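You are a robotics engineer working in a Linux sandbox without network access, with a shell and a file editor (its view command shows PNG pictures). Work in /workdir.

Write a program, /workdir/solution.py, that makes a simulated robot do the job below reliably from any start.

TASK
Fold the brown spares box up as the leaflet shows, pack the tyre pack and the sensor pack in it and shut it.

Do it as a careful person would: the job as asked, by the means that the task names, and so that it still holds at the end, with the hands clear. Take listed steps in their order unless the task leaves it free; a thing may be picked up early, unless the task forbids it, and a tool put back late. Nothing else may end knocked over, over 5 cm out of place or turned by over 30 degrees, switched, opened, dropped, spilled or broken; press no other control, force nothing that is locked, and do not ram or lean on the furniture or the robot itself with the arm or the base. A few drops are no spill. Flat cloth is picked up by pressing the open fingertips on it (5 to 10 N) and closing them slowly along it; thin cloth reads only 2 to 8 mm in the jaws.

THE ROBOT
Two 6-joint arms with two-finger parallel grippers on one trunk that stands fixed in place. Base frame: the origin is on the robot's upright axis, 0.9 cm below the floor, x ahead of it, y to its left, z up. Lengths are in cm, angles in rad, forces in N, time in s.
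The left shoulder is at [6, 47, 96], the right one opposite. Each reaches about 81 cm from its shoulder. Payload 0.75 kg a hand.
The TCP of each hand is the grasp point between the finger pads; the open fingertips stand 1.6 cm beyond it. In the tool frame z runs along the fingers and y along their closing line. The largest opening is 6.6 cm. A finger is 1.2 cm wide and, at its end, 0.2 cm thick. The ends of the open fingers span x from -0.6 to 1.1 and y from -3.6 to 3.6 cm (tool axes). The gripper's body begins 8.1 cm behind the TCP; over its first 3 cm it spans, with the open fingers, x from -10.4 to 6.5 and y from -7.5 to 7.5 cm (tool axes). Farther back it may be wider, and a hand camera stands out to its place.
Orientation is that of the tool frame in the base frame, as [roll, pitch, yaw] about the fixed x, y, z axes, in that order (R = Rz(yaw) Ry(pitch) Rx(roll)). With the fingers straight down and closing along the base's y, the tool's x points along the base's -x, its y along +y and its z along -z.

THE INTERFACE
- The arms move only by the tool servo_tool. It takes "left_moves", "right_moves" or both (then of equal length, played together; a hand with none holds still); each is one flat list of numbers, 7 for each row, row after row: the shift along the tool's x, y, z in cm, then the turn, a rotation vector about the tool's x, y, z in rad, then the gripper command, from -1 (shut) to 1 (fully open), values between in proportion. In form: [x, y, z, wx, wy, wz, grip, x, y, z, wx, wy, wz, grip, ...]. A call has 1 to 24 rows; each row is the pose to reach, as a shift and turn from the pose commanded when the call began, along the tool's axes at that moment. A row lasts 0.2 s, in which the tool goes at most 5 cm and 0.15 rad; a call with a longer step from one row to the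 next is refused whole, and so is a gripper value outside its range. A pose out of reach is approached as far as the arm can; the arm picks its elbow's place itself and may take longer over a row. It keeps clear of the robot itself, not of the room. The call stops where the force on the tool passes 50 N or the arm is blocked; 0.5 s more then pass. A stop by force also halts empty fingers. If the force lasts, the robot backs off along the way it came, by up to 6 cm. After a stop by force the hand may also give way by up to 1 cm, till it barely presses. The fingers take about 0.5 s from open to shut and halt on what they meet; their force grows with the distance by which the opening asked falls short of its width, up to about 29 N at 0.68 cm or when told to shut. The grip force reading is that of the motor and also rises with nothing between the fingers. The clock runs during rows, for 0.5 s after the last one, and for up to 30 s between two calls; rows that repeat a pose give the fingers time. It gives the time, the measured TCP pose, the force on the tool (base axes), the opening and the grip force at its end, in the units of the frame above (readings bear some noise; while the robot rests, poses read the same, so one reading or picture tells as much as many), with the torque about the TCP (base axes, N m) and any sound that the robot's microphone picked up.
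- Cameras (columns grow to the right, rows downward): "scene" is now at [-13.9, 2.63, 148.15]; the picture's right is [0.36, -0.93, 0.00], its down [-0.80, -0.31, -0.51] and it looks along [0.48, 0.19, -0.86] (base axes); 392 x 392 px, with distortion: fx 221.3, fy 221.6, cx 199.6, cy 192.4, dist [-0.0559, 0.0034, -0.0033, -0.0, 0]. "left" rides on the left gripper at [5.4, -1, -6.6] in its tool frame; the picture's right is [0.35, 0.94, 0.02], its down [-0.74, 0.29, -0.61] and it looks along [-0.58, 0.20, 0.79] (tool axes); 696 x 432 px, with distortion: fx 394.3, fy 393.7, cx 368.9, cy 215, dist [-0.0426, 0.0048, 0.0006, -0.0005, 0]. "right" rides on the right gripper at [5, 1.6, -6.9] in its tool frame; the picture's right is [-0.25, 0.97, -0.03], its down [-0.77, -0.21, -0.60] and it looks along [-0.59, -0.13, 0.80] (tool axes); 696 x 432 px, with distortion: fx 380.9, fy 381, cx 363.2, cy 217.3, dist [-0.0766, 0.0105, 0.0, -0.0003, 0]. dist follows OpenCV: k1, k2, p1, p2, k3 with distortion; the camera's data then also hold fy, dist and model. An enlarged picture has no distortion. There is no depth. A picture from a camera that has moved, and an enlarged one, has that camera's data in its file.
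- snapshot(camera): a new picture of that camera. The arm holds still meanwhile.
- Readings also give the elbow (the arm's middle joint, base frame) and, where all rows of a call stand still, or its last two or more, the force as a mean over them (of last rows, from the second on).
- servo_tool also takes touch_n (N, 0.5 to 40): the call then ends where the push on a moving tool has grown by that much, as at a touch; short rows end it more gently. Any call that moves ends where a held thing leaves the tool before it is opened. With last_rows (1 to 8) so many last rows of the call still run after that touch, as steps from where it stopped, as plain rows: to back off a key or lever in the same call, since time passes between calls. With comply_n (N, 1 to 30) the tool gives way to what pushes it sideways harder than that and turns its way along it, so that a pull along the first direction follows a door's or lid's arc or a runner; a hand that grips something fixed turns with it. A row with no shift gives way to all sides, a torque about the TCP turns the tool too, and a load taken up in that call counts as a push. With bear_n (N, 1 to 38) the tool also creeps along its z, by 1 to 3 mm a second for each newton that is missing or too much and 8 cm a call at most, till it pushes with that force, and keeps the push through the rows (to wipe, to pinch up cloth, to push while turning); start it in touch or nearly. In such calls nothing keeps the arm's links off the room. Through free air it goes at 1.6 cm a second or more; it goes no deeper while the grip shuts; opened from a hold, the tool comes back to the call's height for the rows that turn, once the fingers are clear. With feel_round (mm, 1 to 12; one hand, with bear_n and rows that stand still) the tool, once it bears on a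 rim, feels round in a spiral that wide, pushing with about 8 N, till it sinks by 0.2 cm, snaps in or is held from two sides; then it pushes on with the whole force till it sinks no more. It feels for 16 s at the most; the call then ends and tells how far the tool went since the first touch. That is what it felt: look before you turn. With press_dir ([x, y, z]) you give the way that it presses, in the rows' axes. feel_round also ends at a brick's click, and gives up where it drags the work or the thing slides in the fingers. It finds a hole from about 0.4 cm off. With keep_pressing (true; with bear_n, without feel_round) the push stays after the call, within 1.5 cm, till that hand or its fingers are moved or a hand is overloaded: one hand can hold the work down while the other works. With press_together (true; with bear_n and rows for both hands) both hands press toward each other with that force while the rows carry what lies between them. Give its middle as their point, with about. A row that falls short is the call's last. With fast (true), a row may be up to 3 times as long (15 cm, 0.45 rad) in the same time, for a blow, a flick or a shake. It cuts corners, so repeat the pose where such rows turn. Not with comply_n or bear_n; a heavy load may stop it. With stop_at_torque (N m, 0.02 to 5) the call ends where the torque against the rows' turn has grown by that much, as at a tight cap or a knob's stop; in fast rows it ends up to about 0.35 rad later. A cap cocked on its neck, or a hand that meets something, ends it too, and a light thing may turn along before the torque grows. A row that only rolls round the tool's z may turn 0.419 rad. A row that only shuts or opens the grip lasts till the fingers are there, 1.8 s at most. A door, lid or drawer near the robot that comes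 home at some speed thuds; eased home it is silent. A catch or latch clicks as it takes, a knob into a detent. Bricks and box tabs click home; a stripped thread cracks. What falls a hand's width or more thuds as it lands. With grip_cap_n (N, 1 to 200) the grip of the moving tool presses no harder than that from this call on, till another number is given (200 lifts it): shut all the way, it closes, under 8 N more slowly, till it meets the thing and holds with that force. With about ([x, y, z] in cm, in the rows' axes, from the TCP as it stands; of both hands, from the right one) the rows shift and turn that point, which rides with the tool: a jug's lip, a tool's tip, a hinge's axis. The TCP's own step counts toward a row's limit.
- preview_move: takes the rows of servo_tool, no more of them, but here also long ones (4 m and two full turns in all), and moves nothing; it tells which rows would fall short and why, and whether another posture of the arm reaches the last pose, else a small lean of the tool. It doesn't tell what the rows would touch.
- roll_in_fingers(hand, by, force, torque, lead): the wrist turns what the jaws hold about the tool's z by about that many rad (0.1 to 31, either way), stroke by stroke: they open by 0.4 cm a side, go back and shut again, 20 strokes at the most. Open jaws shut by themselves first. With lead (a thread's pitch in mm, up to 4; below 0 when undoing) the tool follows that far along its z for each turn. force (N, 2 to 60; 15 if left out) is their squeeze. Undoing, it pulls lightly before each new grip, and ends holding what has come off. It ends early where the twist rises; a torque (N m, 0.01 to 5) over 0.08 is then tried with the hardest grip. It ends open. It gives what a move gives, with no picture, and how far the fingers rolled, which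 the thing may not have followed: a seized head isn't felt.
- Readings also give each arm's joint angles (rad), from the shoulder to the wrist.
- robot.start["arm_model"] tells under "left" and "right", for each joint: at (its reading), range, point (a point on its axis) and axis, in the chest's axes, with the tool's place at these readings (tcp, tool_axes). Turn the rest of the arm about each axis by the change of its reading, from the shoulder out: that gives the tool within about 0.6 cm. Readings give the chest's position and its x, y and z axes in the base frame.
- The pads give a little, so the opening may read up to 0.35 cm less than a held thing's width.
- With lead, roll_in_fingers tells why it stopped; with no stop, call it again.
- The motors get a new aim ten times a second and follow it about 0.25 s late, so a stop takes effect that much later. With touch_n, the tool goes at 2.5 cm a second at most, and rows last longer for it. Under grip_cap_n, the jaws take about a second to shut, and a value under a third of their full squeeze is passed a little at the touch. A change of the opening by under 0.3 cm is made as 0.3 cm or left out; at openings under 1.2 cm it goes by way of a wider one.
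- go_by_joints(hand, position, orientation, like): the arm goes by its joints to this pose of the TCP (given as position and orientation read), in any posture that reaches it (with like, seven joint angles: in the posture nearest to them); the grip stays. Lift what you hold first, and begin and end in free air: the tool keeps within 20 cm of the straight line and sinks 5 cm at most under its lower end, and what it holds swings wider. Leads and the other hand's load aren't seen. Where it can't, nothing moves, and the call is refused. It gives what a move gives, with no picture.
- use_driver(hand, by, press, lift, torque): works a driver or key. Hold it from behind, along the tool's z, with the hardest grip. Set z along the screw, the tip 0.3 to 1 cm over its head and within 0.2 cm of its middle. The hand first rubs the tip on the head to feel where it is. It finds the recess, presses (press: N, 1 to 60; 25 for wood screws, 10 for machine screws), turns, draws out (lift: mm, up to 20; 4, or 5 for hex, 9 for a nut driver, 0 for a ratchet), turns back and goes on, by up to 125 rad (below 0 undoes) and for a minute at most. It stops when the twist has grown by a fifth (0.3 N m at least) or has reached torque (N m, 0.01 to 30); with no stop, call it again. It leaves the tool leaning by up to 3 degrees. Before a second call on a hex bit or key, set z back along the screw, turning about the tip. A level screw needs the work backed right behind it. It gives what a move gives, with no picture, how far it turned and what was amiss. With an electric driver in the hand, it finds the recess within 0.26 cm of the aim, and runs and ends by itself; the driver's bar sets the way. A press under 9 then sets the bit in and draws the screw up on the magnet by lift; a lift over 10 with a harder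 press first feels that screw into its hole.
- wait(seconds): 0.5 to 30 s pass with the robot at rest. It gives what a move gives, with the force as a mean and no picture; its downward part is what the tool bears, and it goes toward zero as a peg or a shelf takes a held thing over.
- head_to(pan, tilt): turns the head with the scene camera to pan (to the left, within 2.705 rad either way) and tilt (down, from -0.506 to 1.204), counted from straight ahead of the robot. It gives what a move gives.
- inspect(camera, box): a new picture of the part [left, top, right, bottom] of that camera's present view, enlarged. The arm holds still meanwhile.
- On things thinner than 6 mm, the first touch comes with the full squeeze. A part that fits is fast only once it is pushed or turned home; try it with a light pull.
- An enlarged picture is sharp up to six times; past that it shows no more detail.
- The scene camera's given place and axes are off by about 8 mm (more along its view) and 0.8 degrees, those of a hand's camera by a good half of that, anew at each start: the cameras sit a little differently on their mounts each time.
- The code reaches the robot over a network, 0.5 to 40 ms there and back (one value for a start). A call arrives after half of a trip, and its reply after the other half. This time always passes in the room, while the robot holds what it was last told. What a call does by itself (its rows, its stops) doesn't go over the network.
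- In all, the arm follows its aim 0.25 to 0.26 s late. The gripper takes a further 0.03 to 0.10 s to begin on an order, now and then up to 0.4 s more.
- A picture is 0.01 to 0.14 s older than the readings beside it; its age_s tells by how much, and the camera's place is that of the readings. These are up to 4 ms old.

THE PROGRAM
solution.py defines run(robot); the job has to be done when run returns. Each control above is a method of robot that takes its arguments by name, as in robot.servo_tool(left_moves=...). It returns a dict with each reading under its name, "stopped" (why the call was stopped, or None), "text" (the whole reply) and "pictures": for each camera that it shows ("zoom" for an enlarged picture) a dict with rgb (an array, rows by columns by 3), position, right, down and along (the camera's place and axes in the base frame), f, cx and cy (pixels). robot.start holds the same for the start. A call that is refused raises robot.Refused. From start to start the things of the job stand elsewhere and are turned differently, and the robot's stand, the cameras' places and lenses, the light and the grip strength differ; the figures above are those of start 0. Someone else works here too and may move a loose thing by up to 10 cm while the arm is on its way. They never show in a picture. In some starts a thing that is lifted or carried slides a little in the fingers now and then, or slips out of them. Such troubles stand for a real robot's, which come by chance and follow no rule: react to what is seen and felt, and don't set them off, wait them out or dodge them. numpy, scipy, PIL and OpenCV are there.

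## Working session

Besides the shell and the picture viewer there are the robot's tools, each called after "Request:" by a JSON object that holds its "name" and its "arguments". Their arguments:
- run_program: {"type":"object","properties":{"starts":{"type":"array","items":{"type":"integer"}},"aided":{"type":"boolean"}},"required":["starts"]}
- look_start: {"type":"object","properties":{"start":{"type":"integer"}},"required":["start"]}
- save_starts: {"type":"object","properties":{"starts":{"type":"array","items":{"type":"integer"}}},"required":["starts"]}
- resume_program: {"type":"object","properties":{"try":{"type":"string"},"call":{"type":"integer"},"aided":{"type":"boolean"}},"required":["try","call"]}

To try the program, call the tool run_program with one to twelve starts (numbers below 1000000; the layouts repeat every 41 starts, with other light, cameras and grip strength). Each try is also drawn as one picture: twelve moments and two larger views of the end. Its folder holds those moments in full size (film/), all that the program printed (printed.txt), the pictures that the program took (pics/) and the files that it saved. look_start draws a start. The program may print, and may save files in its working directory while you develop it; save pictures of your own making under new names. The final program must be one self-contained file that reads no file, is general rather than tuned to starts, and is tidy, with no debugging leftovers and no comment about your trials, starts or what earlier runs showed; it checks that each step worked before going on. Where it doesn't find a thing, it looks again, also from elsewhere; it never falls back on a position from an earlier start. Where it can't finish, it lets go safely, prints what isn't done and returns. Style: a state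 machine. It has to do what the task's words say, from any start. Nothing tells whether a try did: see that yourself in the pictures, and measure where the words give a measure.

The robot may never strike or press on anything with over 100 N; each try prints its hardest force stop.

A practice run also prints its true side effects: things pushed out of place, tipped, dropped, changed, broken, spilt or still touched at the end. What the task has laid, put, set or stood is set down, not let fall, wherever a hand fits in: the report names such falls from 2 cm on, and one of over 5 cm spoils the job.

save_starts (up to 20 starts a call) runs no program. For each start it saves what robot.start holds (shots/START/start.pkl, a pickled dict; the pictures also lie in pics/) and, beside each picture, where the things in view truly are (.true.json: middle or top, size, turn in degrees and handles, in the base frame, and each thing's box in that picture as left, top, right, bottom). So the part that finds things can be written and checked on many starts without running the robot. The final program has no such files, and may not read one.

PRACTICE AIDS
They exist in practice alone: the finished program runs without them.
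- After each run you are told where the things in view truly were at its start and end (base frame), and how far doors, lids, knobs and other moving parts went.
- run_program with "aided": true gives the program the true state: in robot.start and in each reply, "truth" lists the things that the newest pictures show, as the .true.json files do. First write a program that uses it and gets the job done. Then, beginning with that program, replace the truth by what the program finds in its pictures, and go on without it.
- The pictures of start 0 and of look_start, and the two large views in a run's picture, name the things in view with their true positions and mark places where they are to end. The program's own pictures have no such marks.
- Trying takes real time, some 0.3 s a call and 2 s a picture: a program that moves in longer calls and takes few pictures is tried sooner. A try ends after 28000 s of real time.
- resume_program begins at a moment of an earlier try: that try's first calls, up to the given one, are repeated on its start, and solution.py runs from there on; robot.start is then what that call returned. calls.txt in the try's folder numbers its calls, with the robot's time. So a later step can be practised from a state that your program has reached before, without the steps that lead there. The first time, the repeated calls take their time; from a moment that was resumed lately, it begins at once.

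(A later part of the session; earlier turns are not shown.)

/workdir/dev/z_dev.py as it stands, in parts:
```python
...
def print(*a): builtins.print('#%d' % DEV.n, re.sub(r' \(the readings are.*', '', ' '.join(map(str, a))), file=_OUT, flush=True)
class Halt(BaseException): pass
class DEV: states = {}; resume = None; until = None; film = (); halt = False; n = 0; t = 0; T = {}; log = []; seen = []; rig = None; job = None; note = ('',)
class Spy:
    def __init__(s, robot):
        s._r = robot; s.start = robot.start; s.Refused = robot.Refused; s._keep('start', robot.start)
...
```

```bash
cd /workdir && cat src/f_rig.py; cat dev/z_dev.py; cat dev/rs dev/x2.py
```

```text
# ---------------------------------------------------------------- moving and looking

FULL_OPENING = 6.6
FULL_GRIP = 200
ROWS_PER_CALL = 24


@dataclass(frozen=True)
class Fly:
    """A hand goes through free air to a key pose."""
    hand: str
    key: Key

    @property
    def paths(self):
        return {self.hand: [self.key]}


@dataclass(frozen=True)
class Move:
    """Hands follow key poses together, in rows of at most `stride` cm and `swing` degrees."""
    paths: dict
    stride: float = 1.5
    swing: float = 5.2
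    still_rows: int = 1
    dwell: float = 0.0
    grip: float = FULL_GRIP
    bearing: float = 0.0
    carrying: bool = False
    unless_clicked: bool = False


@dataclass(frozen=True)
class Check:
    """The job makes sure of something, by its method of this name, before the script goes on."""
    name: str
    paths: dict = field(default_factory=dict)


def move(hand, *keys, **manner):
    return Move({hand: keys}, **manner)


def keys_of(script, hand):
    return [key for step in script for key in step.paths.get(hand, ())]


def placed(script, frame):
    """A script whose key poses are given in a frame, taken to that frame's parent."""
    return [Fly(step.hand, step.key.placed(frame)) if isinstance(step, Fly) else
            replace(step, paths={hand: [key.placed(frame) for key in path]
                                 for hand, path in step.paths.items()}) for step in script]


def parked(hand):
    return Key(vec(31, 50 * SIDE[hand], 98), attitude(0, 0))


class Rig:
    """The robot, with its arms and its cameras corrected as far as they are calibrated."""

    def __init__(self, robot):
        self.robot = robot
        self.arms = {hand: Arm(hand) for hand in SIDE}
        self.room = self.overview = self.readings = None
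        self.scene_error = BASE
        self.card_colours = {}
        self.clicks = 0
        self.note(robot.start)

    def note(self, reply):
        if 'left_position' in reply:
            self.readings = reply
            for hand, arm in self.arms.items():
                arm.read_joints = np.delete(reply[f'{hand}_joint angles'], 2)
        self.clicks += sum(line.count('click') for line in re.findall('heard:.*', reply['text']))

    def call(self, control, **arguments):
        try:
            reply = getattr(self.robot, control)(**arguments)
        except self.robot.Refused as refusal:
            raise Trouble(f'{control} was refused: {refusal}') from None
        self.note(reply)
        return reply

    def tips(self, hand):
        """Where the fingertips are now."""
        tool = self.arms[hand].tool()
        return Key(tool(FINGERTIP), tool.R, max(self.readings[f'{hand}_width'], 0))

    def flight_margin(self, hand, stations):
        """By how much a way in joint angles keeps clear, or at least as clear as its ends."""
        way = np.concatenate([np.linspace(a, b, 9) for a, b in zip(stations, stations[1:])])
        hull = np.array([links(hand, joints)[0](FINGERTIP + np.r_[HAND_HULL, [[0, 0, 0]]])
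                         for joints in way + self.arms[hand].zero_errors])
        margins = (self.room.off_leaflet(hull).min(1) - 4,
                   hull[..., 2].min(1) - self.room.height - 10)
        return min(margin.min() - min(0, margin[0], margin[-1]) + 0.5 for margin in margins)

    def route(self, hand, goal):
        start = self.arms[hand].read_joints
        if self.room is None or self.flight_margin(hand, [start, goal]) > 0:
            return []
        bends = itertools.product((0, 0.15, -0.15), (0, -0.15, -0.3, -0.5), (0, 0.25, 0.5))
        for bend in sorted(bends, key=norm):
            station = np.clip((start + goal) / 2 + (*bend, 0, 0, 0), JOINT_LOW, JOINT_HIGH)
            if self.flight_margin(hand, [start, station, goal]) > 0:
                return [station]
        raise Trouble(f'the {hand} hand has no clear way')

    def hop(self, hand, joints, tool=None, splits=2):
        """Goes straight in joint angles; a way that is refused as a whole is tried in halves."""
        tool = tool or links(hand, joints)[0]
        try:
            reply = self.call('go_by_joints', hand=hand, position=tool.p.tolist(),
                              orientation=Rotation.from_matrix(tool.R).as_euler('xyz').tolist(),
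                              like=np.insert(joints, 2, 0).tolist())
        except Trouble:
            if not splits:
                raise
            self.hop(hand, (self.arms[hand].read_joints + joints) / 2, None, splits - 1)
            return self.hop(hand, joints, tool, splits - 1)
        if reply['stopped']:
            raise Trouble(reply['stopped'])

    def fly(self, hand, key, keys_to_come=()):
        arm = self.arms[hand]
        arm.choose_wrist([key, *keys_to_come])
        goal, arm.key = arm.joints_for(key), None
        for station in self.route(hand, goal):
            self.hop(hand, station)
        arm.aimed_joints = arm.read_joints
        tool = arm.command_for(key)
        self.hop(hand, goal, tool)
        arm.commanded, arm.key = tool, key.opened(self.tips(hand).opening)

    def take_over(self, hand):
        """Goes on from where the hand is, after a stop has dropped its last command."""
        arm = self.arms[hand]
        arm.commanded = links(hand, arm.read_joints)[0]
        if arm.key is None:
            arm.key, arm.aimed_joints = self.tips(hand), arm.read_joints

    def start_afresh(self, hand):
        """Forgets where the hand was meant to be, and gives where it is."""
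        self.arms[hand].key = None
        self.take_over(hand)
        return self.arms[hand].key

    def rows_for(self, step):
        """For each row, each moving hand's tool pose to ask for and its opening."""
        rows = []
        for index in range(max(map(len, step.paths.values()))):
            legs = {hand: (self.arms[hand].key, path[min(index, len(path) - 1)])
                    for hand, path in step.paths.items()}
            count = max(1, *(int(np.ceil(max(
                norm(b.p - a.p) / step.stride, np.degrees(norm(rotvec(a.R.T @ b.R))) / step.swing,
                norm(b.push - a.push) / 6) - 1e-6)) for a, b in legs.values()))
            for part in np.arange(1, count + 1) / count:
                rows.append({})
                for hand, (a, b) in legs.items():
                    key, arm = a.toward(b, part), self.arms[hand]
                    push_change = (b.push - a.push) / count * (norm(b.p - a.p) < 0.01)
                    rows[-1][hand], arm.key = (arm.command_for(key, push_change), key.opening), b
        return rows + rows[-1:] * step.still_rows

    def eased(self, rows):
        """The rows, with more put in wherever one lies too far from the one before."""
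        last, result = {hand: self.arms[hand].commanded for hand in rows[0]}, []
        for row in rows:
            changes = {hand: last[hand].change_to(tool) for hand, (tool, _) in row.items()}
            count = 1 + int(max(max(norm(c[:3]) / 4.5, norm(c[3:]) / 8.4) for c in changes.values()))
            result += [{hand: (last[hand].nudged(changes[hand] * part / count), row[hand][1])
                        for hand in row} for part in range(1, count + 1)]
            last = {hand: tool for hand, (tool, _) in row.items()}
        return result

    def resumed(self, rows):
        """The rows to go on with after a stop, which has also eased a hand that only holds."""
        busy = {hand: (arm.commanded, arm.key.opening) for hand, arm in self.arms.items()
                if hand in rows[0] or not self.is_parked(hand)}
        for hand in busy:
            self.take_over(hand)
        return self.eased([{**busy, **row} for row in rows])

    def follow(self, step):
        rows = self.eased(self.rows_for(step))
        while rows:
            batch, moves = rows[:ROWS_PER_CALL], dict(bear_n=step.bearing) if step.bearing else {}
            for hand in batch[0]:
                arm, numbers = self.arms[hand], []
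                for tool, opening in (row[hand] for row in batch):
                    change = arm.commanded.change_to(tool)
                    numbers += [*change[:3], *np.radians(change[3:]),
                                np.clip(2 * opening / FULL_OPENING - 1, -1, 1)]
                moves[f'{hand}_moves'], arm.commanded = list(map(float, numbers)), batch[-1][hand][0]
            stopped = self.call('servo_tool', grip_cap_n=step.grip, **moves)['stopped']
            if stopped and (step.carrying or 'held thing' not in stopped):
                raise Trouble(stopped)
            if stopped:
                at_row = re.search(r'row (\d+)', stopped)
                rows = self.resumed(rows[(int(at_row[1]) if at_row else len(batch)) - 1:])
            else:
                rows = rows[ROWS_PER_CALL:]
        if step.dwell:
            self.call('wait', seconds=float(np.clip(step.dwell, 0.5, 30)))

    def play(self, script, checker=None):
        for step in script:
            if isinstance(step, Check):
                getattr(checker, step.name)()
            elif isinstance(step, Fly):
                self.fly(step.hand, step.key, keys_of(script, step.hand))
            elif not (step.unless_clicked and self.clicks >= TABS):
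                self.follow(step)

    def is_parked(self, hand):
        return norm(self.tips(hand).p - parked(hand).p) < 4

    def back_off(self, hand):
        """Eases the hand's push and its grip, and draws it out the way that its fingers point."""
        now = self.start_afresh(hand)
        gripping = now.opening > 0.15 and self.readings[f'{hand}_grasp_force'] > 2
        loose = now.opened(min(now.opening + 1.5 * gripping, FULL_OPENING))
        for back, up in ((14, 0), (8, 4), (0, 10), (3, 3)):
            out = replace(loose, p=loose.p - back * loose.R[:, 2] + up * EZ)
            if self.room.hand_margin(hand, *stacked([out])) > 0:
                return self.follow(move(hand, loose, loose, loose, out))

    def cover_arms(self, picture):
        for hand, arm in self.arms.items():
            tool, points, _ = links(hand, arm.read_joints + arm.zero_errors)
            scale = picture.focal[0] / norm(tool.p - picture.camera.p)
            picture.cover(tool(FINGERTIP + np.r_[HAND_HULL, [[0, 3.6, 0], [0, -3.6, 0]]]), int(1.5 * scale))
            picture.cover(points[2:4], int(6 * scale))

    def park(self):
        for hand in SIDE:
            if not self.is_parked(hand):
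                self.fly(hand, parked(hand))

    def look_around(self):
        self.overview = Picture(self.call('snapshot', camera='scene')['pictures']['scene'])
        self.overview.camera @= self.scene_error
        return self.overview

    def look_at(self, points, border):
        """An enlarged scene picture of the points, with a border in cm."""
        pixels = self.overview.project(np.concatenate(
            [points + border * way for way in (EX, -EX, EY, -EY)]))
        size = self.overview.rgb.shape[0]
        half = min(np.ptp(pixels, axis=0).max(), size) / 2
        middle = np.clip((pixels.min(0) + pixels.max(0)) / 2, half, size - half)
        part = [int(edge) for edge in (*(middle - half), *(middle + half))]
        picture = Picture(self.call('inspect', camera='scene', box=part)['pictures']['zoom'])
        picture.camera @= self.scene_error
        return picture

    def look_from(self, hand):
        """A picture from a hand's camera with the fingers covered, and the camera's given mount."""
        picture = Picture(self.call('snapshot', camera=hand)['pictures'][hand])
        arm, half = self.arms[hand], self.tips(hand).opening / 2
        mount = links(hand, arm.read_joints)[0].inverse() @ picture.camera
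        picture.camera = (arm.tool() @ mount).nudged(arm.camera_error)
        tip, middle, root = (list(itertools.product(width, (half, outside), [depth]))
                             for width, outside, depth in (((-0.6, 1.1), half + 0.3, 1.6),
                                                           ((-1.6, 2.0), half + 2.4, -3.4),
                                                           ((-2.0, 2.4), 0.6 * half + 4, -5)))
        for side, corners in itertools.product((1, -1), (tip + middle, middle + root)):
            picture.cover(arm.tool()(corners * vec(1, side, 1)), 18)
        return picture, mount



# ======== development wrapper ========
import builtins, pickle, time, traceback
np.set_printoptions(precision=2, suppress=True, linewidth=170)
_OUT = open('out.txt', 'w')
def print(*a): builtins.print('#%d' % DEV.n, re.sub(r' \(the readings are.*', '', ' '.join(map(str, a))), file=_OUT, flush=True)
class Halt(BaseException): pass
class DEV: states = {}; resume = None; until = None; film = (); halt = False; n = 0; t = 0; T = {}; log = []; seen = []; rig = None; job = None; note = ('',)
class Spy:
    def __init__(s, robot):
        s._r = robot; s.start = robot.start; s.Refused = robot.Refused; s._keep('start', robot.start)
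    def _keep(s, name, r):
        DEV.t = r.get('t', DEV.t)
        for t in r.get('truth', []): DEV.T[t['name']] = t
        DEV.seen = [t['name'] for t in r.get('truth', [])]
        x = [l for l in r['text'].split('\n') if l and not l.startswith(('t:', 'left_', 'right_', 'chest', 'head', 'truth', 'left joints', 'right joints'))]
        x = [l for l in x if 'held thing' not in l and not l.startswith(('stops so far', 'stopped in'))]
        if x and not r['pictures']: print('  MSG', str(x)[:200])
        if r['pictures'] and name != 'start':
            pics = {}
            for c, p in r['pictures'].items():
                pics[c] = dict(p); pics[c]['rgb'] = cv2.imencode('.png', np.asarray(p['rgb'], np.uint8))[1]
            rig = DEV.rig; job = DEV.job
            DEV.log.append(dict(n=DEV.n, pics=pics, T=dict(DEV.T), seen=DEV.seen, note=DEV.note,
                readings={k: v for k, v in rig.readings.items() if k not in ('pictures', 'truth', 'arm_model')},
                se2=(rig.scene_error.p, rig.scene_error.R), cc=dict(rig.card_colours), cal={h: (a.zero_errors, a.camera_error) for h, a in rig.arms.items()},
                box=job and job.box and (job.box.place.p, job.box.place.yaw, dict(job.box.angles))))
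    def __getattr__(s, name):
        def f(**k):
            DEV.n += 1
            try: r = getattr(s._r, name)(**k)
            except s.Refused:
                if 'like' in k: print('refused', k['hand'], DEV.rig.arms[k['hand']].read_joints, np.delete(k['like'], 2))
                raise
            s._keep(name, r); return r
        return f
_init = Rig.__init__
def _i(s, robot): DEV.rig = s; _init(s, robot)
Rig.__init__ = _i
def true_place():
    t = DEV.T['brown spares box']; c = vec(*t['centre'][:2]); a = []
    for n, (u, v) in (('lid flap', (0, 30.2)), ('left lid wing', (-8.2, 22.08)), ('right lid wing', (8.2, 22.08)), ('lid', (0, 13.95))):
        x = DEV.T.get('brown spares box ' + n)
        if x and x['name'] in DEV.seen and abs(x['pivot'][2] - t['centre'][2]) < .3: a.append((bearing(vec(*x['pivot'][:2]) - c) - bearing((u, v)), v * v))
    yaw = np.average([x[0] for x in a], weights=[x[1] for x in a]) if a else t['yaw']
    return Frame.level(*c, (t['centre'][2] + sum(t['foot_top_z'])) / 3 - .15, float(np.clip(yaw, t['yaw'] - .5, t['yaw'] + .5)))
SHORT = {'near side': 'nS', 'far side': 'fS', 'near back ear': 'nB', 'far back ear': 'fB', 'near front ear': 'nF', 'far front ear': 'fF', 'front wall': 'FW', 'wall top': 'WT', 'inner wall': 'IW', 'near wing': 'nW', 'far wing': 'fW', 'flap': 'FL', 'back wall': 'BW', 'lid': 'LID'}
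def tname(n): return 'brown spares box ' + n.replace('near', 'left').replace('far', 'right').replace('wing', 'lid wing').replace('flap', 'lid flap')
def true_angles(): return {n: DEV.T[tname(n)]['now'] for n in SHORT if tname(n) in DEV.T}
_run = globals().get('run')
def run(robot):
    t0 = time.time()
    try: (globals().get('main') or _run)(Spy(robot))
    except Halt: pass
    except Exception: print(traceback.format_exc(limit=-4)[-900:])
    print('sim %.0f real %.0f cpu %.0f' % (DEV.t, time.time() - t0, time.process_time()))
    pickle.dump(DEV.log, open('log.pkl', 'wb')); pickle.dump(DEV.states, open('states.pkl', 'wb'))

def _wrap(cls, name, before=None, after=None):
    f = getattr(cls, name)
    def g(s, *a, **k):
        if before: before(s)
        r = f(s, *a, **k)
        if after: after(s, r)
        return r
    g.__name__ = name; setattr(cls, name, g)
DEV.last = {}; DEV.off = None; DEV.place = None
def _cal(s, r):
    if s.planner and DEV.T:
        DEV.off = s.box.place @ true_place().inverse(); print('cal', true_place().change_to(s.box.place)[[0, 1, 2, 5]])
    if s.planner: print('leaflet', s.rig.room.leaflet.p[:2].round(), round(s.rig.room.leaflet.yaw))
def _dec(s, r):
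    T = true_angles() if DEV.T else {}; o = []
    for n, k in SHORT.items():
        a = s.box.angles[n]; t = T.get(n, a); l = DEV.last.get(n, (0, 0))
        if abs(a - l[0]) > 4 or abs(t - l[1]) > 4: DEV.last[n] = (a, t); o.append('%s=%.0f' % (k, a) + ('(%.0f)' % t if abs(a - t) > 3.5 else ''))
    p = s.box.place
    if DEV.place is None or p.distance(DEV.place) > .5: o.append('at %.1f %.1f %.0f' % (*p.p[:2], p.yaw))
    DEV.place = p
    if DEV.off:
        e = (DEV.off @ true_place()).change_to(p)[[0, 1, 5]]
        if abs(e[:2]).max() > .35 or abs(e[2]) > 1: o.append('ERR%s' % e)
    nm = r and r.__name__
    print(*o, '>', {'fold': s.fold_name, 'shift': s.goal and 'shift %.0f %.0f %.0f' % (*s.goal.p[:2], s.goal.yaw)}.get(nm) or '%s %s' % (nm, s.pack_name in s.packs and (s.pack_name[0] + str(s.packs[s.pack_name].place.p[:2].round()))))
_wrap(Job, '__init__', after=lambda s, r: setattr(DEV, 'job', s))
_wrap(Job, 'calibrate', after=_cal); _wrap(Job, 'decide', after=_dec)
for _n in ('survey', 'calibrate', 'see_box', 'see_packs', 'check_box_unmoved', 'check_pack_unmoved'):
    _wrap(Job, _n, before=lambda s, n=_n: setattr(DEV, 'note', (n, s.fold_name, s.pack_name, dict(s.expected))))


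def _f(f): return f and (f.p, f.R)
def save_state(s):
    r = s.rig
    DEV.states[DEV.n] = pickle.dumps(dict(arms={h: (a.zero_errors, a.camera_error) for h, a in r.arms.items()}, se2=_f(r.scene_error), cc=r.card_colours, pan=s.pan,
        room=(r.room.height, r.room.table, _f(r.room.leaflet)), box=(_f(s.box.place), s.box.angles), clicks=r.clicks, locked=s.locked,
        packs={n: (_f(p.place), p.size) for n, p in s.packs.items()}, tries=dict(s.tries), off=_f(DEV.off), T=DEV.T,
        creasing={n: vars(c) for n, c in s.creasing.items()}))
def load_state(s):
    d = pickle.loads(DEV.resume); r = s.rig; DEV.resume = None
    for h, a in r.arms.items(): a.zero_errors, a.camera_error = d['arms'][h]
    s.pan = d.get('pan', .15); r.card_colours = d.get('cc', dict(scene=(.31, -.35), left=(.25, -.35), right=(.1, -.35))); r.room = Room(*d['room'][:2], Frame(*d['room'][2])); s.box = Box(Frame(*d['box'][0]), d['box'][1])
    r.clicks = d['clicks']; s.locked = d['locked']; s.packs = {n: Pack(Frame(*f), z) for n, (f, z) in d['packs'].items()}
    DEV.off = d['off'] and Frame(*d['off']); DEV.T = {**d['T'], **DEV.T}
    c = r.look_around().camera; r.scene_error = Frame(*d['se2']) if 'se2' in d else c.inverse() @ Frame(*d['se']) @ c; r.overview.camera @= r.scene_error
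    s.planner = Planner(r.room); s.calibrated_at = s.box.place
    return s.look
_survey = Job.survey
def survey(s): return load_state(s) if DEV.resume else _survey(s)
Job.survey = survey
def _until(s, r):
    if DEV.until and DEV.until(s): raise Halt
_wrap(Job, 'decide', before=save_state, after=_until)
def shot(s, tag='', box=None):
    DEV.note = ('film', tag); j = DEV.job
    s.look_at(j.box.place(np.array(DEV.view or [[-12, -17, 0], [12, 14, 7]], float)), 0)
    T = true_angles(); o = []
    for n, k in SHORT.items():
        if n in T and abs(T[n] - DEV.shown.get(n, j.box.angles[n])) > 1.5: DEV.shown[n] = T[n]; o.append('%s=%.0f' % (k, T[n]))
    if DEV.off:
        e = j.box.place.change_to(DEV.off @ true_place())[[0, 1, 5]]
        if abs(e - DEV.shown.get('e', 0)).max() > .3: o.append('moved%s' % e.round(1)); DEV.shown['e'] = e
    for h, a in s.arms.items():
        if a.key and not s.is_parked(h) and h[0] in tag:
            o.append('%s d%s F%s' % (h[0], ((s.tips(h).p - a.key.p) @ j.box.place.R).round(1), (vec(*s.readings[h + '_force']) @ j.box.place.R).round().astype(int)))
    print('   ', *o)
DEV.view = None; DEV.shown = {}; DEV.rows = 24
_follow = Rig.follow
def follow(s, step):
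    global ROWS_PER_CALL
    on = DEV.job.planner and (DEV.state in DEV.film or DEV.state == 'fold' and DEV.job.fold_name in DEV.film)
    if not on: return _follow(s, step)
    ROWS_PER_CALL = DEV.rows; c = s.call
    def call(name, **k):
        r = c(name, **k)
        if name == 'servo_tool' and (DEV.only is None or DEV.only in step.paths) and min(DEV.job.box.place.local(s.tips(h).p)[2] for h in step.paths) < DEV.below: shot(s, ''.join(h[0] for h in step.paths))
        return r
    s.call = call
    try: _follow(s, step)
    finally: del s.call; ROWS_PER_CALL = 24
Rig.follow = follow; DEV.only = None; DEV.below = 8
_ct = Job.count_try
def count_try(s, state):
    DEV.state = state; DEV.shown = {}
    if state == 'recover' and DEV.halt: shot(s.rig, 'lr'); raise Halt
    _ct(s, state)
Job.count_try = count_try
#!/usr/bin/env python3
# rs run call 'python settings' [extra files]: a dev build that goes on from a saved state (run '-' for none)
import sys,glob,pickle,subprocess
run,call,code,*extra=sys.argv[1:]
subprocess.run(['/workdir/dev/mk','dev',*extra])
with open('/workdir/solution.py','a') as f:
    if run!='-':
        d=glob.glob(f'/workdir/runs/{run}*')[0]; g=glob.glob(f'/tmp/data/{run}*.st') or [d+'/states.pkl']; S=pickle.load(open(g[0],'rb'))
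        f.write(f'\nDEV.resume={S[int(call)]!r}\nDEV.n={call}\n'); print(d)
    f.write('\n'+code+'\n')

def _more(s,r):
    DEV.note=('extra',); b=s.box
    for n in DEV.ex:
        if tname(n) not in DEV.seen and 'ear' not in n or n==s.fold_name: s.rig.look_at(b.frames[n](PANELS[n].outline),5)
_wrap(Job,'see_box',before=lambda s:setattr(DEV,'ex',list(s.expected)),after=_more)
```

```bash
cd /workdir && cp -r src /tmp/src_116 && dev/rs - - "DEV.halt=True; DEV.film=('roll','lock'); DEV.only='right'; DEV.view=[[-12,-17,0],[12,2,9]]; DEV.until=lambda s: 'wing' in s.fold_name" x2.py; cat dev/o; cat dev/f
```

```text
#!/bin/bash
# o [n] [lines]: print out.txt of the last n runs, and keep their logs in /tmp/data
mkdir -p /tmp/data
for r in $(ls -d /workdir/runs/* | tail -${1:-1}); do b=$(basename $r); echo "== $b"; [ -f $r/log.pkl ] && mv $r/log.pkl /tmp/data/$b.pkl; [ -f $r/states.pkl ] && mv $r/states.pkl /tmp/data/$b.st; cut -c1-220 $r/out.txt | head -${2:-70}; done
#!/usr/bin/env python3
# f run [cols] [size] [slice] [note]: contact sheet of a run's film pictures
import sys; sys.path.insert(0,'/workdir/dev')
from L import *
a=sys.argv[1:]+[None]*5; S=int(a[2] or 300); ims=[]
for name,Lg in logs(a[0]):
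    E=[e for e in Lg if e['note'] and e['note'][0]==(a[4] or 'film')]
    if a[3]: E=eval('E['+a[3]+']') if ':' in a[3] else [e for e in E if e['n'] in eval(a[3]+',')]
    for e in E:
        im=cv2.resize(e['pic']['rgb'],(S,S),interpolation=cv2.INTER_AREA if S<392 else cv2.INTER_CUBIC); cv2.putText(im,str(e['n']),(3,14),0,.5,(255,255,0)); ims.append(im)
sheet(ims,int(a[1] or 5),'/tmp/a.png'); print(len(ims))
```

Request:
{"name": "run_program", "arguments": {"starts": [54,64,66,83], "aided": true}}

```text
start 54: the program ran to its end; ended at 104 s after 89 calls; force stops 0; side effects: none; picture: runs/117_start54/film.png
truly, at the start (base frame, cm): brown spares box middle [32.4, 9.2, 73.2], turned -16.0 degrees; tyre pack middle [50.4, -21.5, 74.0], turned -26.0 degrees; brown spares box inside top [32.5, 9.4, 73.3], turned -16.0 degrees; sensor pack middle [30.5, -18.0, 73.9], turned 65.0 degrees; brown spares box back wall middle [35.5, 20.1, 73.2], turned to -0.0 degrees (shut 90.0, open 0.0); brown spares box left side middle [21.5, 12.3, 73.2], turned to -0.0 degrees (shut 90.0, open 0.0); brown spares box left back ear middle [24.6, 23.1, 73.2], turned to 0.0 degrees (shut 90.0, open 0.0); brown spares box right side middle [43.3, 6.1, 73.2], turned to -0.0 degrees (shut 90.0, open 0.0); brown spares box inner wall middle [27.7, -7.4, 73.2], turned to -0.0 degrees (shut 90.0, open 0.0); brown spares box right front ear middle [40.2, -4.7, 73.2], turned to -0.0 degrees (shut 90.0, open 0.0); brown spares box right back ear middle [46.3, 17.0, 73.2], turned to 0.0 degrees (shut 90.0, open 0.0); brown spares box wall top middle [28.5, -4.6, 73.2], turned to -0.0 degrees (shut 90.0, open 0.0); brown spares box front wall middle [29.3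, -1.7, 73.2], turned to -0.0 degrees (shut 90.0, open 0.0); brown spares box lid middle [38.4, 30.5, 73.2], turned to 0.0 degrees (shut 90.0, open 0.0); brown spares box left lid wing middle [28.6, 33.6, 73.2], turned to 0.0 degrees (shut 90.0, open 0.0); brown spares box right lid wing middle [48.4, 28.0, 73.2], turned to 0.0 degrees (shut 90.0, open 0.0)
truly, at the end (base frame, cm): brown spares box middle [32.4, 9.2, 73.2], turned -16.0 degrees; tyre pack middle [46.0, -17.6, 74.0], turned -25.0 degrees; brown spares box inside top [32.5, 9.4, 73.3], turned -16.0 degrees; sensor pack middle [30.5, -18.0, 73.9], turned 65.0 degrees; brown spares box right front ear middle [40.2, -4.7, 73.2], turned to -0.0 degrees (shut 90.0, open 0.0); brown spares box inner wall middle [27.7, -7.4, 73.2], turned to -0.0 degrees (shut 90.0, open 0.0); brown spares box wall top middle [28.5, -4.6, 73.2], turned to -0.0 degrees (shut 90.0, open 0.0); brown spares box right side middle [43.3, 6.1, 73.2], turned to -0.0 degrees (shut 90.0, open 0.0); brown spares box front wall middle [29.3, -1.7, 73.2], turned to -0.0 degrees (shut 90.0, open 0.0); brown spares box lid flap middle [41.2, 40.4, 73.2], turned to 0.0 degrees (shut 90.0, open 0.0); brown spares box left lid wing middle [28.6, 33.6, 73.2], turned to 0.0 degrees (shut 90.0, open 0.0); spares box leaflet middle [68.3, 6.9, 86.3], turned -85.0 degrees; brown spares box lid middle [38.4, 30.5, 73.2], turned to 0.0 degrees (shut 90.0, open 0.0); brown spares box left back ear middle [24.6, 23.1, 73.2], turned to 0.0 degrees (shut 90.0, open 0.0); brown spares box right lid wing middle [48.4, 28.0, 73.2], turned to 0.0 degrees (shut 90.0, open 0.0); brown spares box right back ear middle [46.3, 17.0, 73.2], turned to 0.0 degrees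 (shut 90.0, open 0.0)
truly, parts that move: brown spares box back wall turns from 90 (shut) to 0 (open) degrees: -0 at the start, -0 to -0 on the way, -0 at the end; brown spares box left side turns from 90 (shut) to 0 (open) degrees: -0 at the start, -0 to -0 on the way, -0 at the end; brown spares box left back ear turns from 90 (shut) to 0 (open) degrees: 0 at the start, 0 to 0 on the way, 0 at the end; brown spares box right side turns from 90 (shut) to 0 (open) degrees: -0 at the start, -0 to -0 on the way, -0 at the end; brown spares box inner wall turns from 90 (shut) to 0 (open) degrees: -0 at the start, -0 to -0 on the way, -0 at the end; brown spares box right front ear turns from 90 (shut) to 0 (open) degrees: -0 at the start, -0 to -0 on the way, -0 at the end; brown spares box right back ear turns from 90 (shut) to 0 (open) degrees: 0 at the start, 0 to 0 on the way, 0 at the end; brown spares box wall top turns from 90 (shut) to 0 (open) degrees: -0 at the start, -0 to -0 on the way, -0 at the end

start 64: the program ran to its end; ended at 341 s after 259 calls; force stops 0; side effects: none; picture: runs/117_start64/film.png
truly, at the start (base frame, cm): brown spares box middle [43.7, 10.7, 75.1], turned 45.0 degrees; tyre pack middle [37.9, -15.8, 75.9], turned 151.0 degrees; brown spares box inside top [43.5, 10.8, 75.2], turned 45.0 degrees; sensor pack middle [53.5, -17.1, 75.8], turned 113.0 degrees; brown spares box back wall middle [35.7, 18.7, 75.1], turned to -0.0 degrees (shut 90.0, open 0.0); brown spares box left back ear middle [27.7, 10.7, 75.1], turned to 0.0 degrees (shut 90.0, open 0.0); brown spares box lid middle [28.1, 26.4, 75.1], turned to 0.0 degrees (shut 90.0, open 0.0); brown spares box left lid wing middle [20.6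, 19.5, 75.1], turned to 0.0 degrees (shut 90.0, open 0.0); brown spares box left side middle [35.6, 2.7, 75.1], turned to 0.0 degrees (shut 90.0, open 0.0); brown spares box right back ear middle [43.8, 26.6, 75.1], turned to 0.0 degrees (shut 90.0, open 0.0); brown spares box right lid wing middle [35.2, 33.9, 75.1], turned to 0.0 degrees (shut 90.0, open 0.0); brown spares box right side middle [51.7, 18.6, 75.1], turned to -0.0 degrees (shut 90.0, open 0.0); brown spares box lid flap middle [20.9, 33.8, 75.1], turned to 0.0 degrees (shut 90.0, open 0.0); brown spares box front wall middle [51.6, 2.6, 75.1], turned to -0.0 degrees (shut 90.0, open 0.0); brown spares box left front ear middle [43.5, -5.3, 75.1], turned to -0.0 degrees (shut 90.0, open 0.0); brown spares box wall top middle [53.7, 0.5, 75.1], turned to -0.0 degrees (shut 90.0, open 0.0)
truly, at the end (base frame, cm): brown spares box middle [45.9, -18.3, 75.1], turned 22.0 degrees; tyre pack middle [34.9, -42.8, 75.9], turned -167.0 degrees; brown spares box inside top [45.8, -18.1, 75.2], turned 22.0 degrees; sensor pack middle [54.3, -38.9, 75.8], turned 22.0 degrees; brown spares box left front ear middle [39.6, -33.0, 75.1], turned to 0.1 degrees (shut 90.0, open 0.0); brown spares box left side middle [35.4, -22.5, 75.1], turned to 0.0 degrees (shut 90.0, open 0.0); brown spares box wall top middle [51.2, -31.6, 75.1], turned to 0.0 degrees (shut 90.0, open 0.0); brown spares box inner wall middle [52.3, -34.3, 75.1], turned to 0.0 degrees (shut 90.0, open 0.0); brown spares box front wall middle [50.1, -28.8, 75.1], turned to 0.2 degrees (shut 90.0, open 0.0); brown spares box left back ear middle [31.2, -12.1, 75.1], turned to 0.0 degrees (shut 90.0, open 0.0); brown spares box right front ear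 middle [60.5, -24.6, 75.1], turned to 0.1 degrees (shut 90.0, open 0.0); brown spares box back wall middle [41.7, -7.8, 75.1], turned to -0.3 degrees (shut 90.0, open 0.0); brown spares box right side middle [56.4, -14.1, 75.1], turned to 0.0 degrees (shut 90.0, open 0.0); brown spares box left lid wing middle [28.3, -2.1, 79.0], turned to 0.0 degrees (shut 90.0, open 0.0); brown spares box right back ear middle [52.2, -3.7, 75.1], turned to 0.0 degrees (shut 90.0, open 0.0); brown spares box lid middle [38.0, 1.4, 78.8], turned to 27.7 degrees (shut 90.0, open 0.0)
truly, parts that move: brown spares box back wall turns from 90 (shut) to 0 (open) degrees: -0 at the start, -2 to -0 on the way, -0.3 at the end; brown spares box left back ear turns from 90 (shut) to 0 (open) degrees: 0 at the start, 0 to 0.1 on the way, 0 at the end; brown spares box lid turns from 90 (shut) to 0 (open) degrees: 0 at the start, 0 to 61.2 on the way, 27.7 at the end; brown spares box left lid wing turns from 90 (shut) to 0 (open) degrees: 0 at the start, 0 to 0 on the way, 0 at the end; brown spares box left side turns from 90 (shut) to 0 (open) degrees: 0 at the start, 0 to 0 on the way, 0 at the end; brown spares box right back ear turns from 90 (shut) to 0 (open) degrees: 0 at the start, 0 to 0 on the way, 0 at the end; brown spares box right lid wing turns from 90 (shut) to 0 (open) degrees: 0 at the start, 0 to 0.1 on the way, 0.1 at the end; brown spares box right side turns from 90 (shut) to 0 (open) degrees: -0 at the start, -0 to 0.1 on the way, 0 at the end

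start 66: the program ran to its end; ended at 743 s after 456 calls; force stops 0; side effects: none; picture: runs/117_start66/film.png
truly, at the start (base frame, cm): brown spares box middle [32.5, 6.9, 74.8], turned 24.0 degrees; tyre pack middle [44.4, -16.4, 75.5], turned -61.0 degrees; brown spares box inside top [32.4, 7.0, 74.9], turned 24.0 degrees; sensor pack middle [34.8, -18.0, 75.5], turned -132.0 degrees; brown spares box right side middle [42.8, 11.4, 74.8], turned to -0.0 degrees (shut 90.0, open 0.0); brown spares box front wall middle [37.0, -3.5, 74.8], turned to -0.0 degrees (shut 90.0, open 0.0); brown spares box back wall middle [27.9, 17.2, 74.8], turned to -0.0 degrees (shut 90.0, open 0.0); brown spares box wall top middle [38.2, -6.3, 74.8], turned to -0.0 degrees (shut 90.0, open 0.0); brown spares box left side middle [22.1, 2.3, 74.8], turned to 0.0 degrees (shut 90.0, open 0.0); brown spares box right front ear middle [47.3, 1.1, 74.8], turned to -0.0 degrees (shut 90.0, open 0.0); brown spares box right back ear middle [38.3, 21.7, 74.8], turned to 0.0 degrees (shut 90.0, open 0.0); brown spares box inner wall middle [39.4, -9.0, 74.8], turned to -0.0 degrees (shut 90.0, open 0.0); brown spares box left front ear middle [26.6, -8.0, 74.8], turned to -0.0 degrees (shut 90.0, open 0.0); brown spares box lid middle [23.6, 27.1, 74.8], turned to -0.0 degrees (shut 90.0, open 0.0); brown spares box right lid wing middle [32.8, 31.6, 74.8], turned to 0.0 degrees (shut 90.0, open 0.0); spares box leaflet middle [64.8, 18.0, 87.9], turned -85.0 degrees
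truly, at the end (base frame, cm): brown spares box middle [42.9, -11.5, 74.8], turned 6.0 degrees; tyre pack middle [52.5, -40.8, 75.5], turned -172.0 degrees; brown spares box inside top [42.9, -11.3, 74.9], turned 6.0 degrees; sensor pack middle [28.8, -37.9, 75.5], turned -158.0 degrees; brown spares box lid flap middle [39.6, 19.1, 82.5], turned to 6.4 degrees (shut 90.0, open 0.0); brown spares box wall top middle [43.8, -19.8, 80.1], turned to 82.4 degrees (shut 90.0, open 0.0); brown spares box inner wall middle [43.8, -19.4, 77.5], turned to 96.7 degrees (shut 90.0, open 0.0); brown spares box left side middle [34.3, -12.4, 77.4], turned to 88.8 degrees (shut 90.0, open 0.0)
truly, parts that move: brown spares box right side turns from 90 (shut) to 0 (open) degrees: -0 at the start, -0 to 142.4 on the way, 88.8 at the end; brown spares box front wall turns from 90 (shut) to 0 (open) degrees: -0 at the start, -0 to 91.2 on the way, 89.5 at the end; brown spares box back wall turns from 90 (shut) to 0 (open) degrees: -0 at the start, -1.2 to 6.3 on the way, -0 at the end; brown spares box wall top turns from 90 (shut) to 0 (open) degrees: -0 at the start, -0 to 106.5 on the way, 82.4 at the end; brown spares box left side turns from 90 (shut) to 0 (open) degrees: 0 at the start, 0 to 146.8 on the way, 88.8 at the end; brown spares box right front ear turns from 90 (shut) to 0 (open) degrees: -0 at the start, -17.2 to 138 on the way, 89.6 at the end; brown spares box right back ear turns from 90 (shut) to 0 (open) degrees: 0 at the start, -17.1 to 153.3 on the way, 91.3 at the end; brown spares box inner wall turns from 90 (shut) to 0 (open) degrees: -0 at the start, -0 to 108 on the way, 96.7 at the end

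start 83: the program ran to its end; ended at 788 s after 487 calls; force stops 0; side effects: none; picture: runs/117_start83/film.png
truly, at the start (base frame, cm): brown spares box middle [46.5, 9.8, 74.0], turned -9.0 degrees; tyre pack middle [38.0, -14.6, 74.7], turned -71.0 degrees; brown spares box inside top [46.6, 10.0, 74.1], turned -9.0 degrees; sensor pack middle [33.5, -27.1, 74.7], turned -150.0 degrees; brown spares box inner wall middle [43.9, -7.2, 74.0], turned to -0.0 degrees (shut 90.0, open 0.0); brown spares box left front ear middle [33.6, 0.5, 74.0], turned to -0.0 degrees (shut 90.0, open 0.0); brown spares box wall top middle [44.3, -4.3, 74.0], turned to -0.0 degrees (shut 90.0, open 0.0); brown spares box left side middle [35.4, 11.6, 74.0], turned to 0.0 degrees (shut 90.0, open 0.0); brown spares box front wall middle [44.8, -1.3, 74.0], turned to -0.0 degrees (shut 90.0, open 0.0); brown spares box left back ear middle [37.1, 22.7, 74.0], turned to 0.0 degrees (shut 90.0, open 0.0); brown spares box right front ear middle [56.0, -3.0, 74.0], turned to -0.0 degrees (shut 90.0, open 0.0); brown spares box back wall middle [48.3, 21.0, 74.0], turned to -0.0 degrees (shut 90.0, open 0.0); brown spares box left lid wing middle [39.9, 33.6, 74.0], turned to 0.0 degrees (shut 90.0, open 0.0); brown spares box right side middle [57.7, 8.1, 74.0], turned to -0.0 degrees (shut 90.0, open 0.0); brown spares box lid middle [50.0, 31.7, 74.0], turned to 0.0 degrees (shut 90.0, open 0.0)
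truly, at the end (base frame, cm): brown spares box middle [39.3, -8.6, 74.0], turned -1.0 degrees; tyre pack middle [37.7, -41.7, 74.7], turned -170.0 degrees; brown spares box inside top [39.4, -8.5, 74.1], turned -1.0 degrees; sensor pack middle [28.6, -36.3, 74.7], turned -165.0 degrees; brown spares box lid flap middle [40.1, 21.8, 82.4], turned to 1.2 degrees (shut 90.0, open 0.0); brown spares box wall top middle [39.1, -17.0, 79.3], turned to 83.6 degrees (shut 90.0, open 0.0); brown spares box inner wall middle [39.2, -16.6, 76.7], turned to 95.6 degrees (shut 90.0, open 0.0); brown spares box left lid wing middle [29.7, 12.8, 78.5], turned to 19.6 degrees (shut 90.0, open 0.0); brown spares box lid middle [39.9, 12.6, 77.7], turned to 27.4 degrees (shut 90.0, open 0.0)
truly, parts that move: brown spares box inner wall turns from 90 (shut) to 0 (open) degrees: -0 at the start, -0.7 to 111.2 on the way, 95.6 at the end; brown spares box left front ear turns from 90 (shut) to 0 (open) degrees: -0 at the start, -27.9 to 147.7 on the way, 89.6 at the end; brown spares box wall top turns from 90 (shut) to 0 (open) degrees: -0 at the start, -0 to 113 on the way, 83.6 at the end; brown spares box left side turns from 90 (shut) to 0 (open) degrees: 0 at the start, 0 to 146.5 on the way, 89 at the end; brown spares box front wall turns from 90 (shut) to 0 (open) degrees: -0 at the start, -0 to 91.5 on the way, 89.5 at the end; brown spares box left back ear turns from 90 (shut) to 0 (open) degrees: 0 at the start, -27.9 to 161.5 on the way, 96.8 at the end; brown spares box right front ear turns from 90 (shut) to 0 (open) degrees: -0 at the start, -10.3 to 140.1 on the way, 89.6 at the end; brown spares box back wall turns from 90 (shut) to 0 (open) degrees: -0 at the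 start, -0.7 to 5.2 on the way, -0.4 at the end
```

```bash
cd /workdir && dev/o 4 0 >/dev/null; for s in 56 54 64 66 83; do echo == $s; python3 - <<E
import re
L=[l.split() for l in open('runs/116_start$s/calls.txt') if l[0].isdigit()]
m={'servo_tool':'s','go_by_joints':'g','inspect':'i','snapshot':'p','wait':'w','head_to':'h'}
o=''
prev=''
for l in L:
    c=m[l[3]]
    if int(l[0])<340: continue
    if c=='g' and prev=='i' and o[-2:]=='ii': o+=' %s:'%l[0]
    o+=c; prev=c
o=re.sub(r's{4,}',lambda m:'S%d'%len(m[0]),o)
print(o)
E
done; head -3 runs/116_start56/calls.txt
```

```text
== 56
ggiii 345:gssgisswssggiii 360:gssigssswS4ggiii 378:gssigS4wssggiii 395:gssgiS22ggiii 427:gisssgisswssggiii 444:gisgsswssggiii 458:gisgsswssggiii 472:gssgiS6wssggiii 491:gssigssswssggiii 507:gisssgS4wsssggiii 526:gisssgsswssggiii 542:gspS6giii 555:gspS6giii 568:ggiS11wssggi
== 54
gssgisswssggiii 355:gssgisswssggiii 370:gssigssswS4ggiii 388:gssigS4wssggiii 405:gssgiS30ggiii 445:gssgiS30ggiii 485:gssgiS29ggiii 524:gssgiS30ggiii 564:gssgiS28ggiii 602:gssgiS21ggipiipiipiipiipiipiipiipiipiipiipiipiipi
== 64
sggiii 346:gssigsswssggiii 361:gssgisswssggiii 376:gssgisswssggiii 391:gssgisswssggiii 406:gssgisswssggiii 421:gssigssswS4ggiii 439:gssigS4wssggiii 456:gssgiS28ggiii 494:gssgiS29ggiii 533:giS8giii 547:giS12giii 565:giS8giii 579:gisssgssswssggiii 596:gisgsswssggiii 610:gisgsswssggiii 624:gisssgisswssggiii 641:gssgissswssggiii 657:giS4gipiii 669:gssigssswssggiii 685:gisssgS4wsssggiii 704:gisssgsswssggiii 720:gspS6giii 733:gspS6giii 746:ggiS11wssggi
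== 66
swssggiii 349:gssgisswssggiii 364:gssigssswS4ggiii 382:gssigS4wssggiii 399:gssgiS21ggiii 430:giS4giii 440:gisgsswssggiii 454:giS4gipiii 466:gisgsswssggiii 480:gssgiS6wssggiii 499:gssigssswssggiii 515:gisssgS4wsssggiii 534:gisssgsswssggiii 550:gspS6giii 563:gspS6giii 576:ggiS11wssggi
== 83
isswssggiii 351:gssgisswssggiii 366:gssigssswS4ggiii 384:gssigS4wssggiii 401:gssgiS24ggiii 435:gisssgiii 444:gisssgisswssggiii 461:gisgsswssggiii 475:gisgsswssggiii 489:gssgiS6wssggiii 508:gssigssswssggiii 524:gisssgS4wsssggiii 543:gisssgsswssggiii 559:gspS6giii 572:gspS6giii 585:ggiS11wssggi
1 1.7 s go_by_joints
2 3.4 s go_by_joints
3 4.5 s head_to
```

```bash
cd /workdir && for s in 66 83; do grep -A40 '> roll' runs/117_start$s/out.txt | cut -c1-150; done; tail -4 runs/117_start64/out.txt
```

```text
#406 FW=26 WT=67(61) > roll
#413     nF=86 FW=28 WT=61 nW=16 fW=18 FL=6 moved[ 0.   0.2 -0.4] r d[-0.   0.1  0.1] F[-7  0  5]
#415     r d[0.1 0.4 0.2] F[-7 -1  3]
#417     fF=84 FW=68 r d[ 0.2 -0.1  0.2] F[-8 -5  5]
#419     nF=90 fF=91 FW=83 WT=63 r d[-0.3  0.8  0.3] F[ 9 -1 -7]
#421     nS=82 fS=81 nF=98 fF=100 FW=88 IW=2 r d[-0.1  0.4  0.2] F[-2 -4 -5]
#423     r d[-0.   0.4  0.2] F[ 2 -2 -6]
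#425     nS=86 fS=85 nF=104 fF=106 FW=91 WT=73 IW=10 r d[-0.   0.3  0.6] F[-4 -4  4]
#427     nF=89 fF=89 FW=86 WT=62 IW=2 r d[-0.1  0.3  0.1] F[-7 -3  5]
#429     nF=92 fF=92 FW=88 WT=66 r d[-0.1  0.5  0.1] F[ 1 -4 -6]
#431     nS=87 fS=87 nF=95 fF=96 FW=90 WT=75 IW=4 r d[-0.   0.5  0.2] F[ 0 -2 -4]
#433     nS=89 fS=89 WT=86 IW=7 r d[0.  0.4 0.3] F[-1 -2 -2]
#435     nS=90 fF=91 WT=97 IW=9 r d[-0.   0.4  0.2] F[-5 -3  3]
#437     nF=93 IW=27 r d[0.  0.5 0.3] F[-6 -5  6]
#439     IW=51 r d[-0.1  0.6 -0. ] F[-8 -4  5]
#441     nF=90 IW=61 r d[-0.1  0.6  0.1] F[10  9  0]
#443     fF=90 WT=81 IW=87 r d[-0.1  0.6  0.2] F[9 8 0]
#445     nS=88 WT=72 IW=108 r d[-0.1  0.2  0.3] F[2 3 0]
#447     r d[-0.1  0.2  0.2] F[6 6 0]
#448   MSG ['heard: click, click']
#449     WT=82 IW=98 r d[-0.8 -0.1 -1.2] F[ 7  7 14]
#456 nS=86 fS=89 fF=82(90) FW=90 WT=80 IW=98 > near wing
#456 sim 741 real 702 cpu 67
#411 FW=27(30) WT=71(65) > roll
#418     nS=79 fS=77 nB=76 fB=90 FW=30 WT=65 nW=20 fW=17 r d[-0.2  0.1 -0.1] F[-6 -2  5]
#420     r d[-0.1  0.3  0.2] F[-7 -3  4]
#422     fF=85 FW=73 r d[0.2 0.1 0.3] F[-6 -7  7]
#424     nF=96 fF=96 FW=85 WT=61 r d[-0.2  0.7  0.4] F[-1 -4 -6]
#426     fS=80 nF=105 fF=106 FW=91 r d[-0.2  0.4  0.3] F[-2 -6 -6]
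#428     r d[-0.1  0.4  0.2] F[-1 -4 -6]
#430     nS=86 fS=86 nF=108 fF=110 WT=74 IW=9 r d[-0.1  0.2  0.7] F[-6 -9  4]
#432     nF=89 fF=90 FW=85 WT=66 IW=2 r d[-0.1  0.  -0.2] F[ 0 -2  3]
#434     fS=84 nF=93 fF=96 FW=89 WT=68 r d[-0.1  0.3  0.1] F[-3 -3 -7]
#436     nS=87 fS=87 nF=97 fF=98 FW=91 WT=77 IW=4 r d[-0.1  0.3  0.2] F[-1 -4 -6]
#438     nS=90 fS=90 WT=89 IW=6 r d[-0.1  0.2  0.2] F[-3 -4 -3]
#440     nF=94 fF=94 WT=98 IW=12 r d[0.  0.1 0.2] F[-8 -8  7]
#442     IW=30 r d[0.1 0.2 0.3] F[-7 -8  8]
#444     nF=92 fF=92 IW=50 r d[0.2 0.4 0.3] F[-5 -7  8]
#446     nF=90 fF=90 FW=89 WT=93 IW=68 r d[0.1 0.3 0.5] F[-1 -2  2]
#448     WT=91 r d[0.1 0.4 0.6] F[7 8 0]
#450     WT=81 IW=87 r d[0.2 0.5 0.8] F[ 7 10 -1]
#452     WT=71 IW=109 r d[0.3 0.1 0.8] F[4 4 0]
#454     WT=69 IW=111 r d[0.3 0.1 0.7] F[ 8  7 -1]
#456     IW=108 r d[-0.3 -0.  -0.8] F[3 5 7]
#458     r d[-0.  -0.1  0.6] F[ 0  0 -6]
#460     WT=72 r d[-0.   0.1  0.8] F[-9 -7  5]
#461   MSG ['heard: click, click']
#462     WT=83 IW=98 r d[-0.6 -0.1 -0.9] F[4 6 7]
#469 nS=86 fS=90 fF=83(90) FW=90 WT=80(83) IW=98 > near back ear
#487 nB=98 > near wing
#487 sim 786 real 745 cpu 73
#255 at 45.8 -17.9 23 > clear t[ 35. -39.]
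#258 clear: the tyre pack has moved
#259     FL=25 r d[-0.   0.1 -0. ] F[ 2 -1  4]
#259 sim 341 real 306 cpu 46
```

```bash
cd /workdir && dev/rs - - "DEV.film=('front','roll','lock'); DEV.only='right'; DEV.view=[[-12,-17,0],[12,2,9]]; DEV.until=lambda s: 'wing' in s.fold_name or s.tries['roll']>0" x2.py
```

```text
(no output)
```

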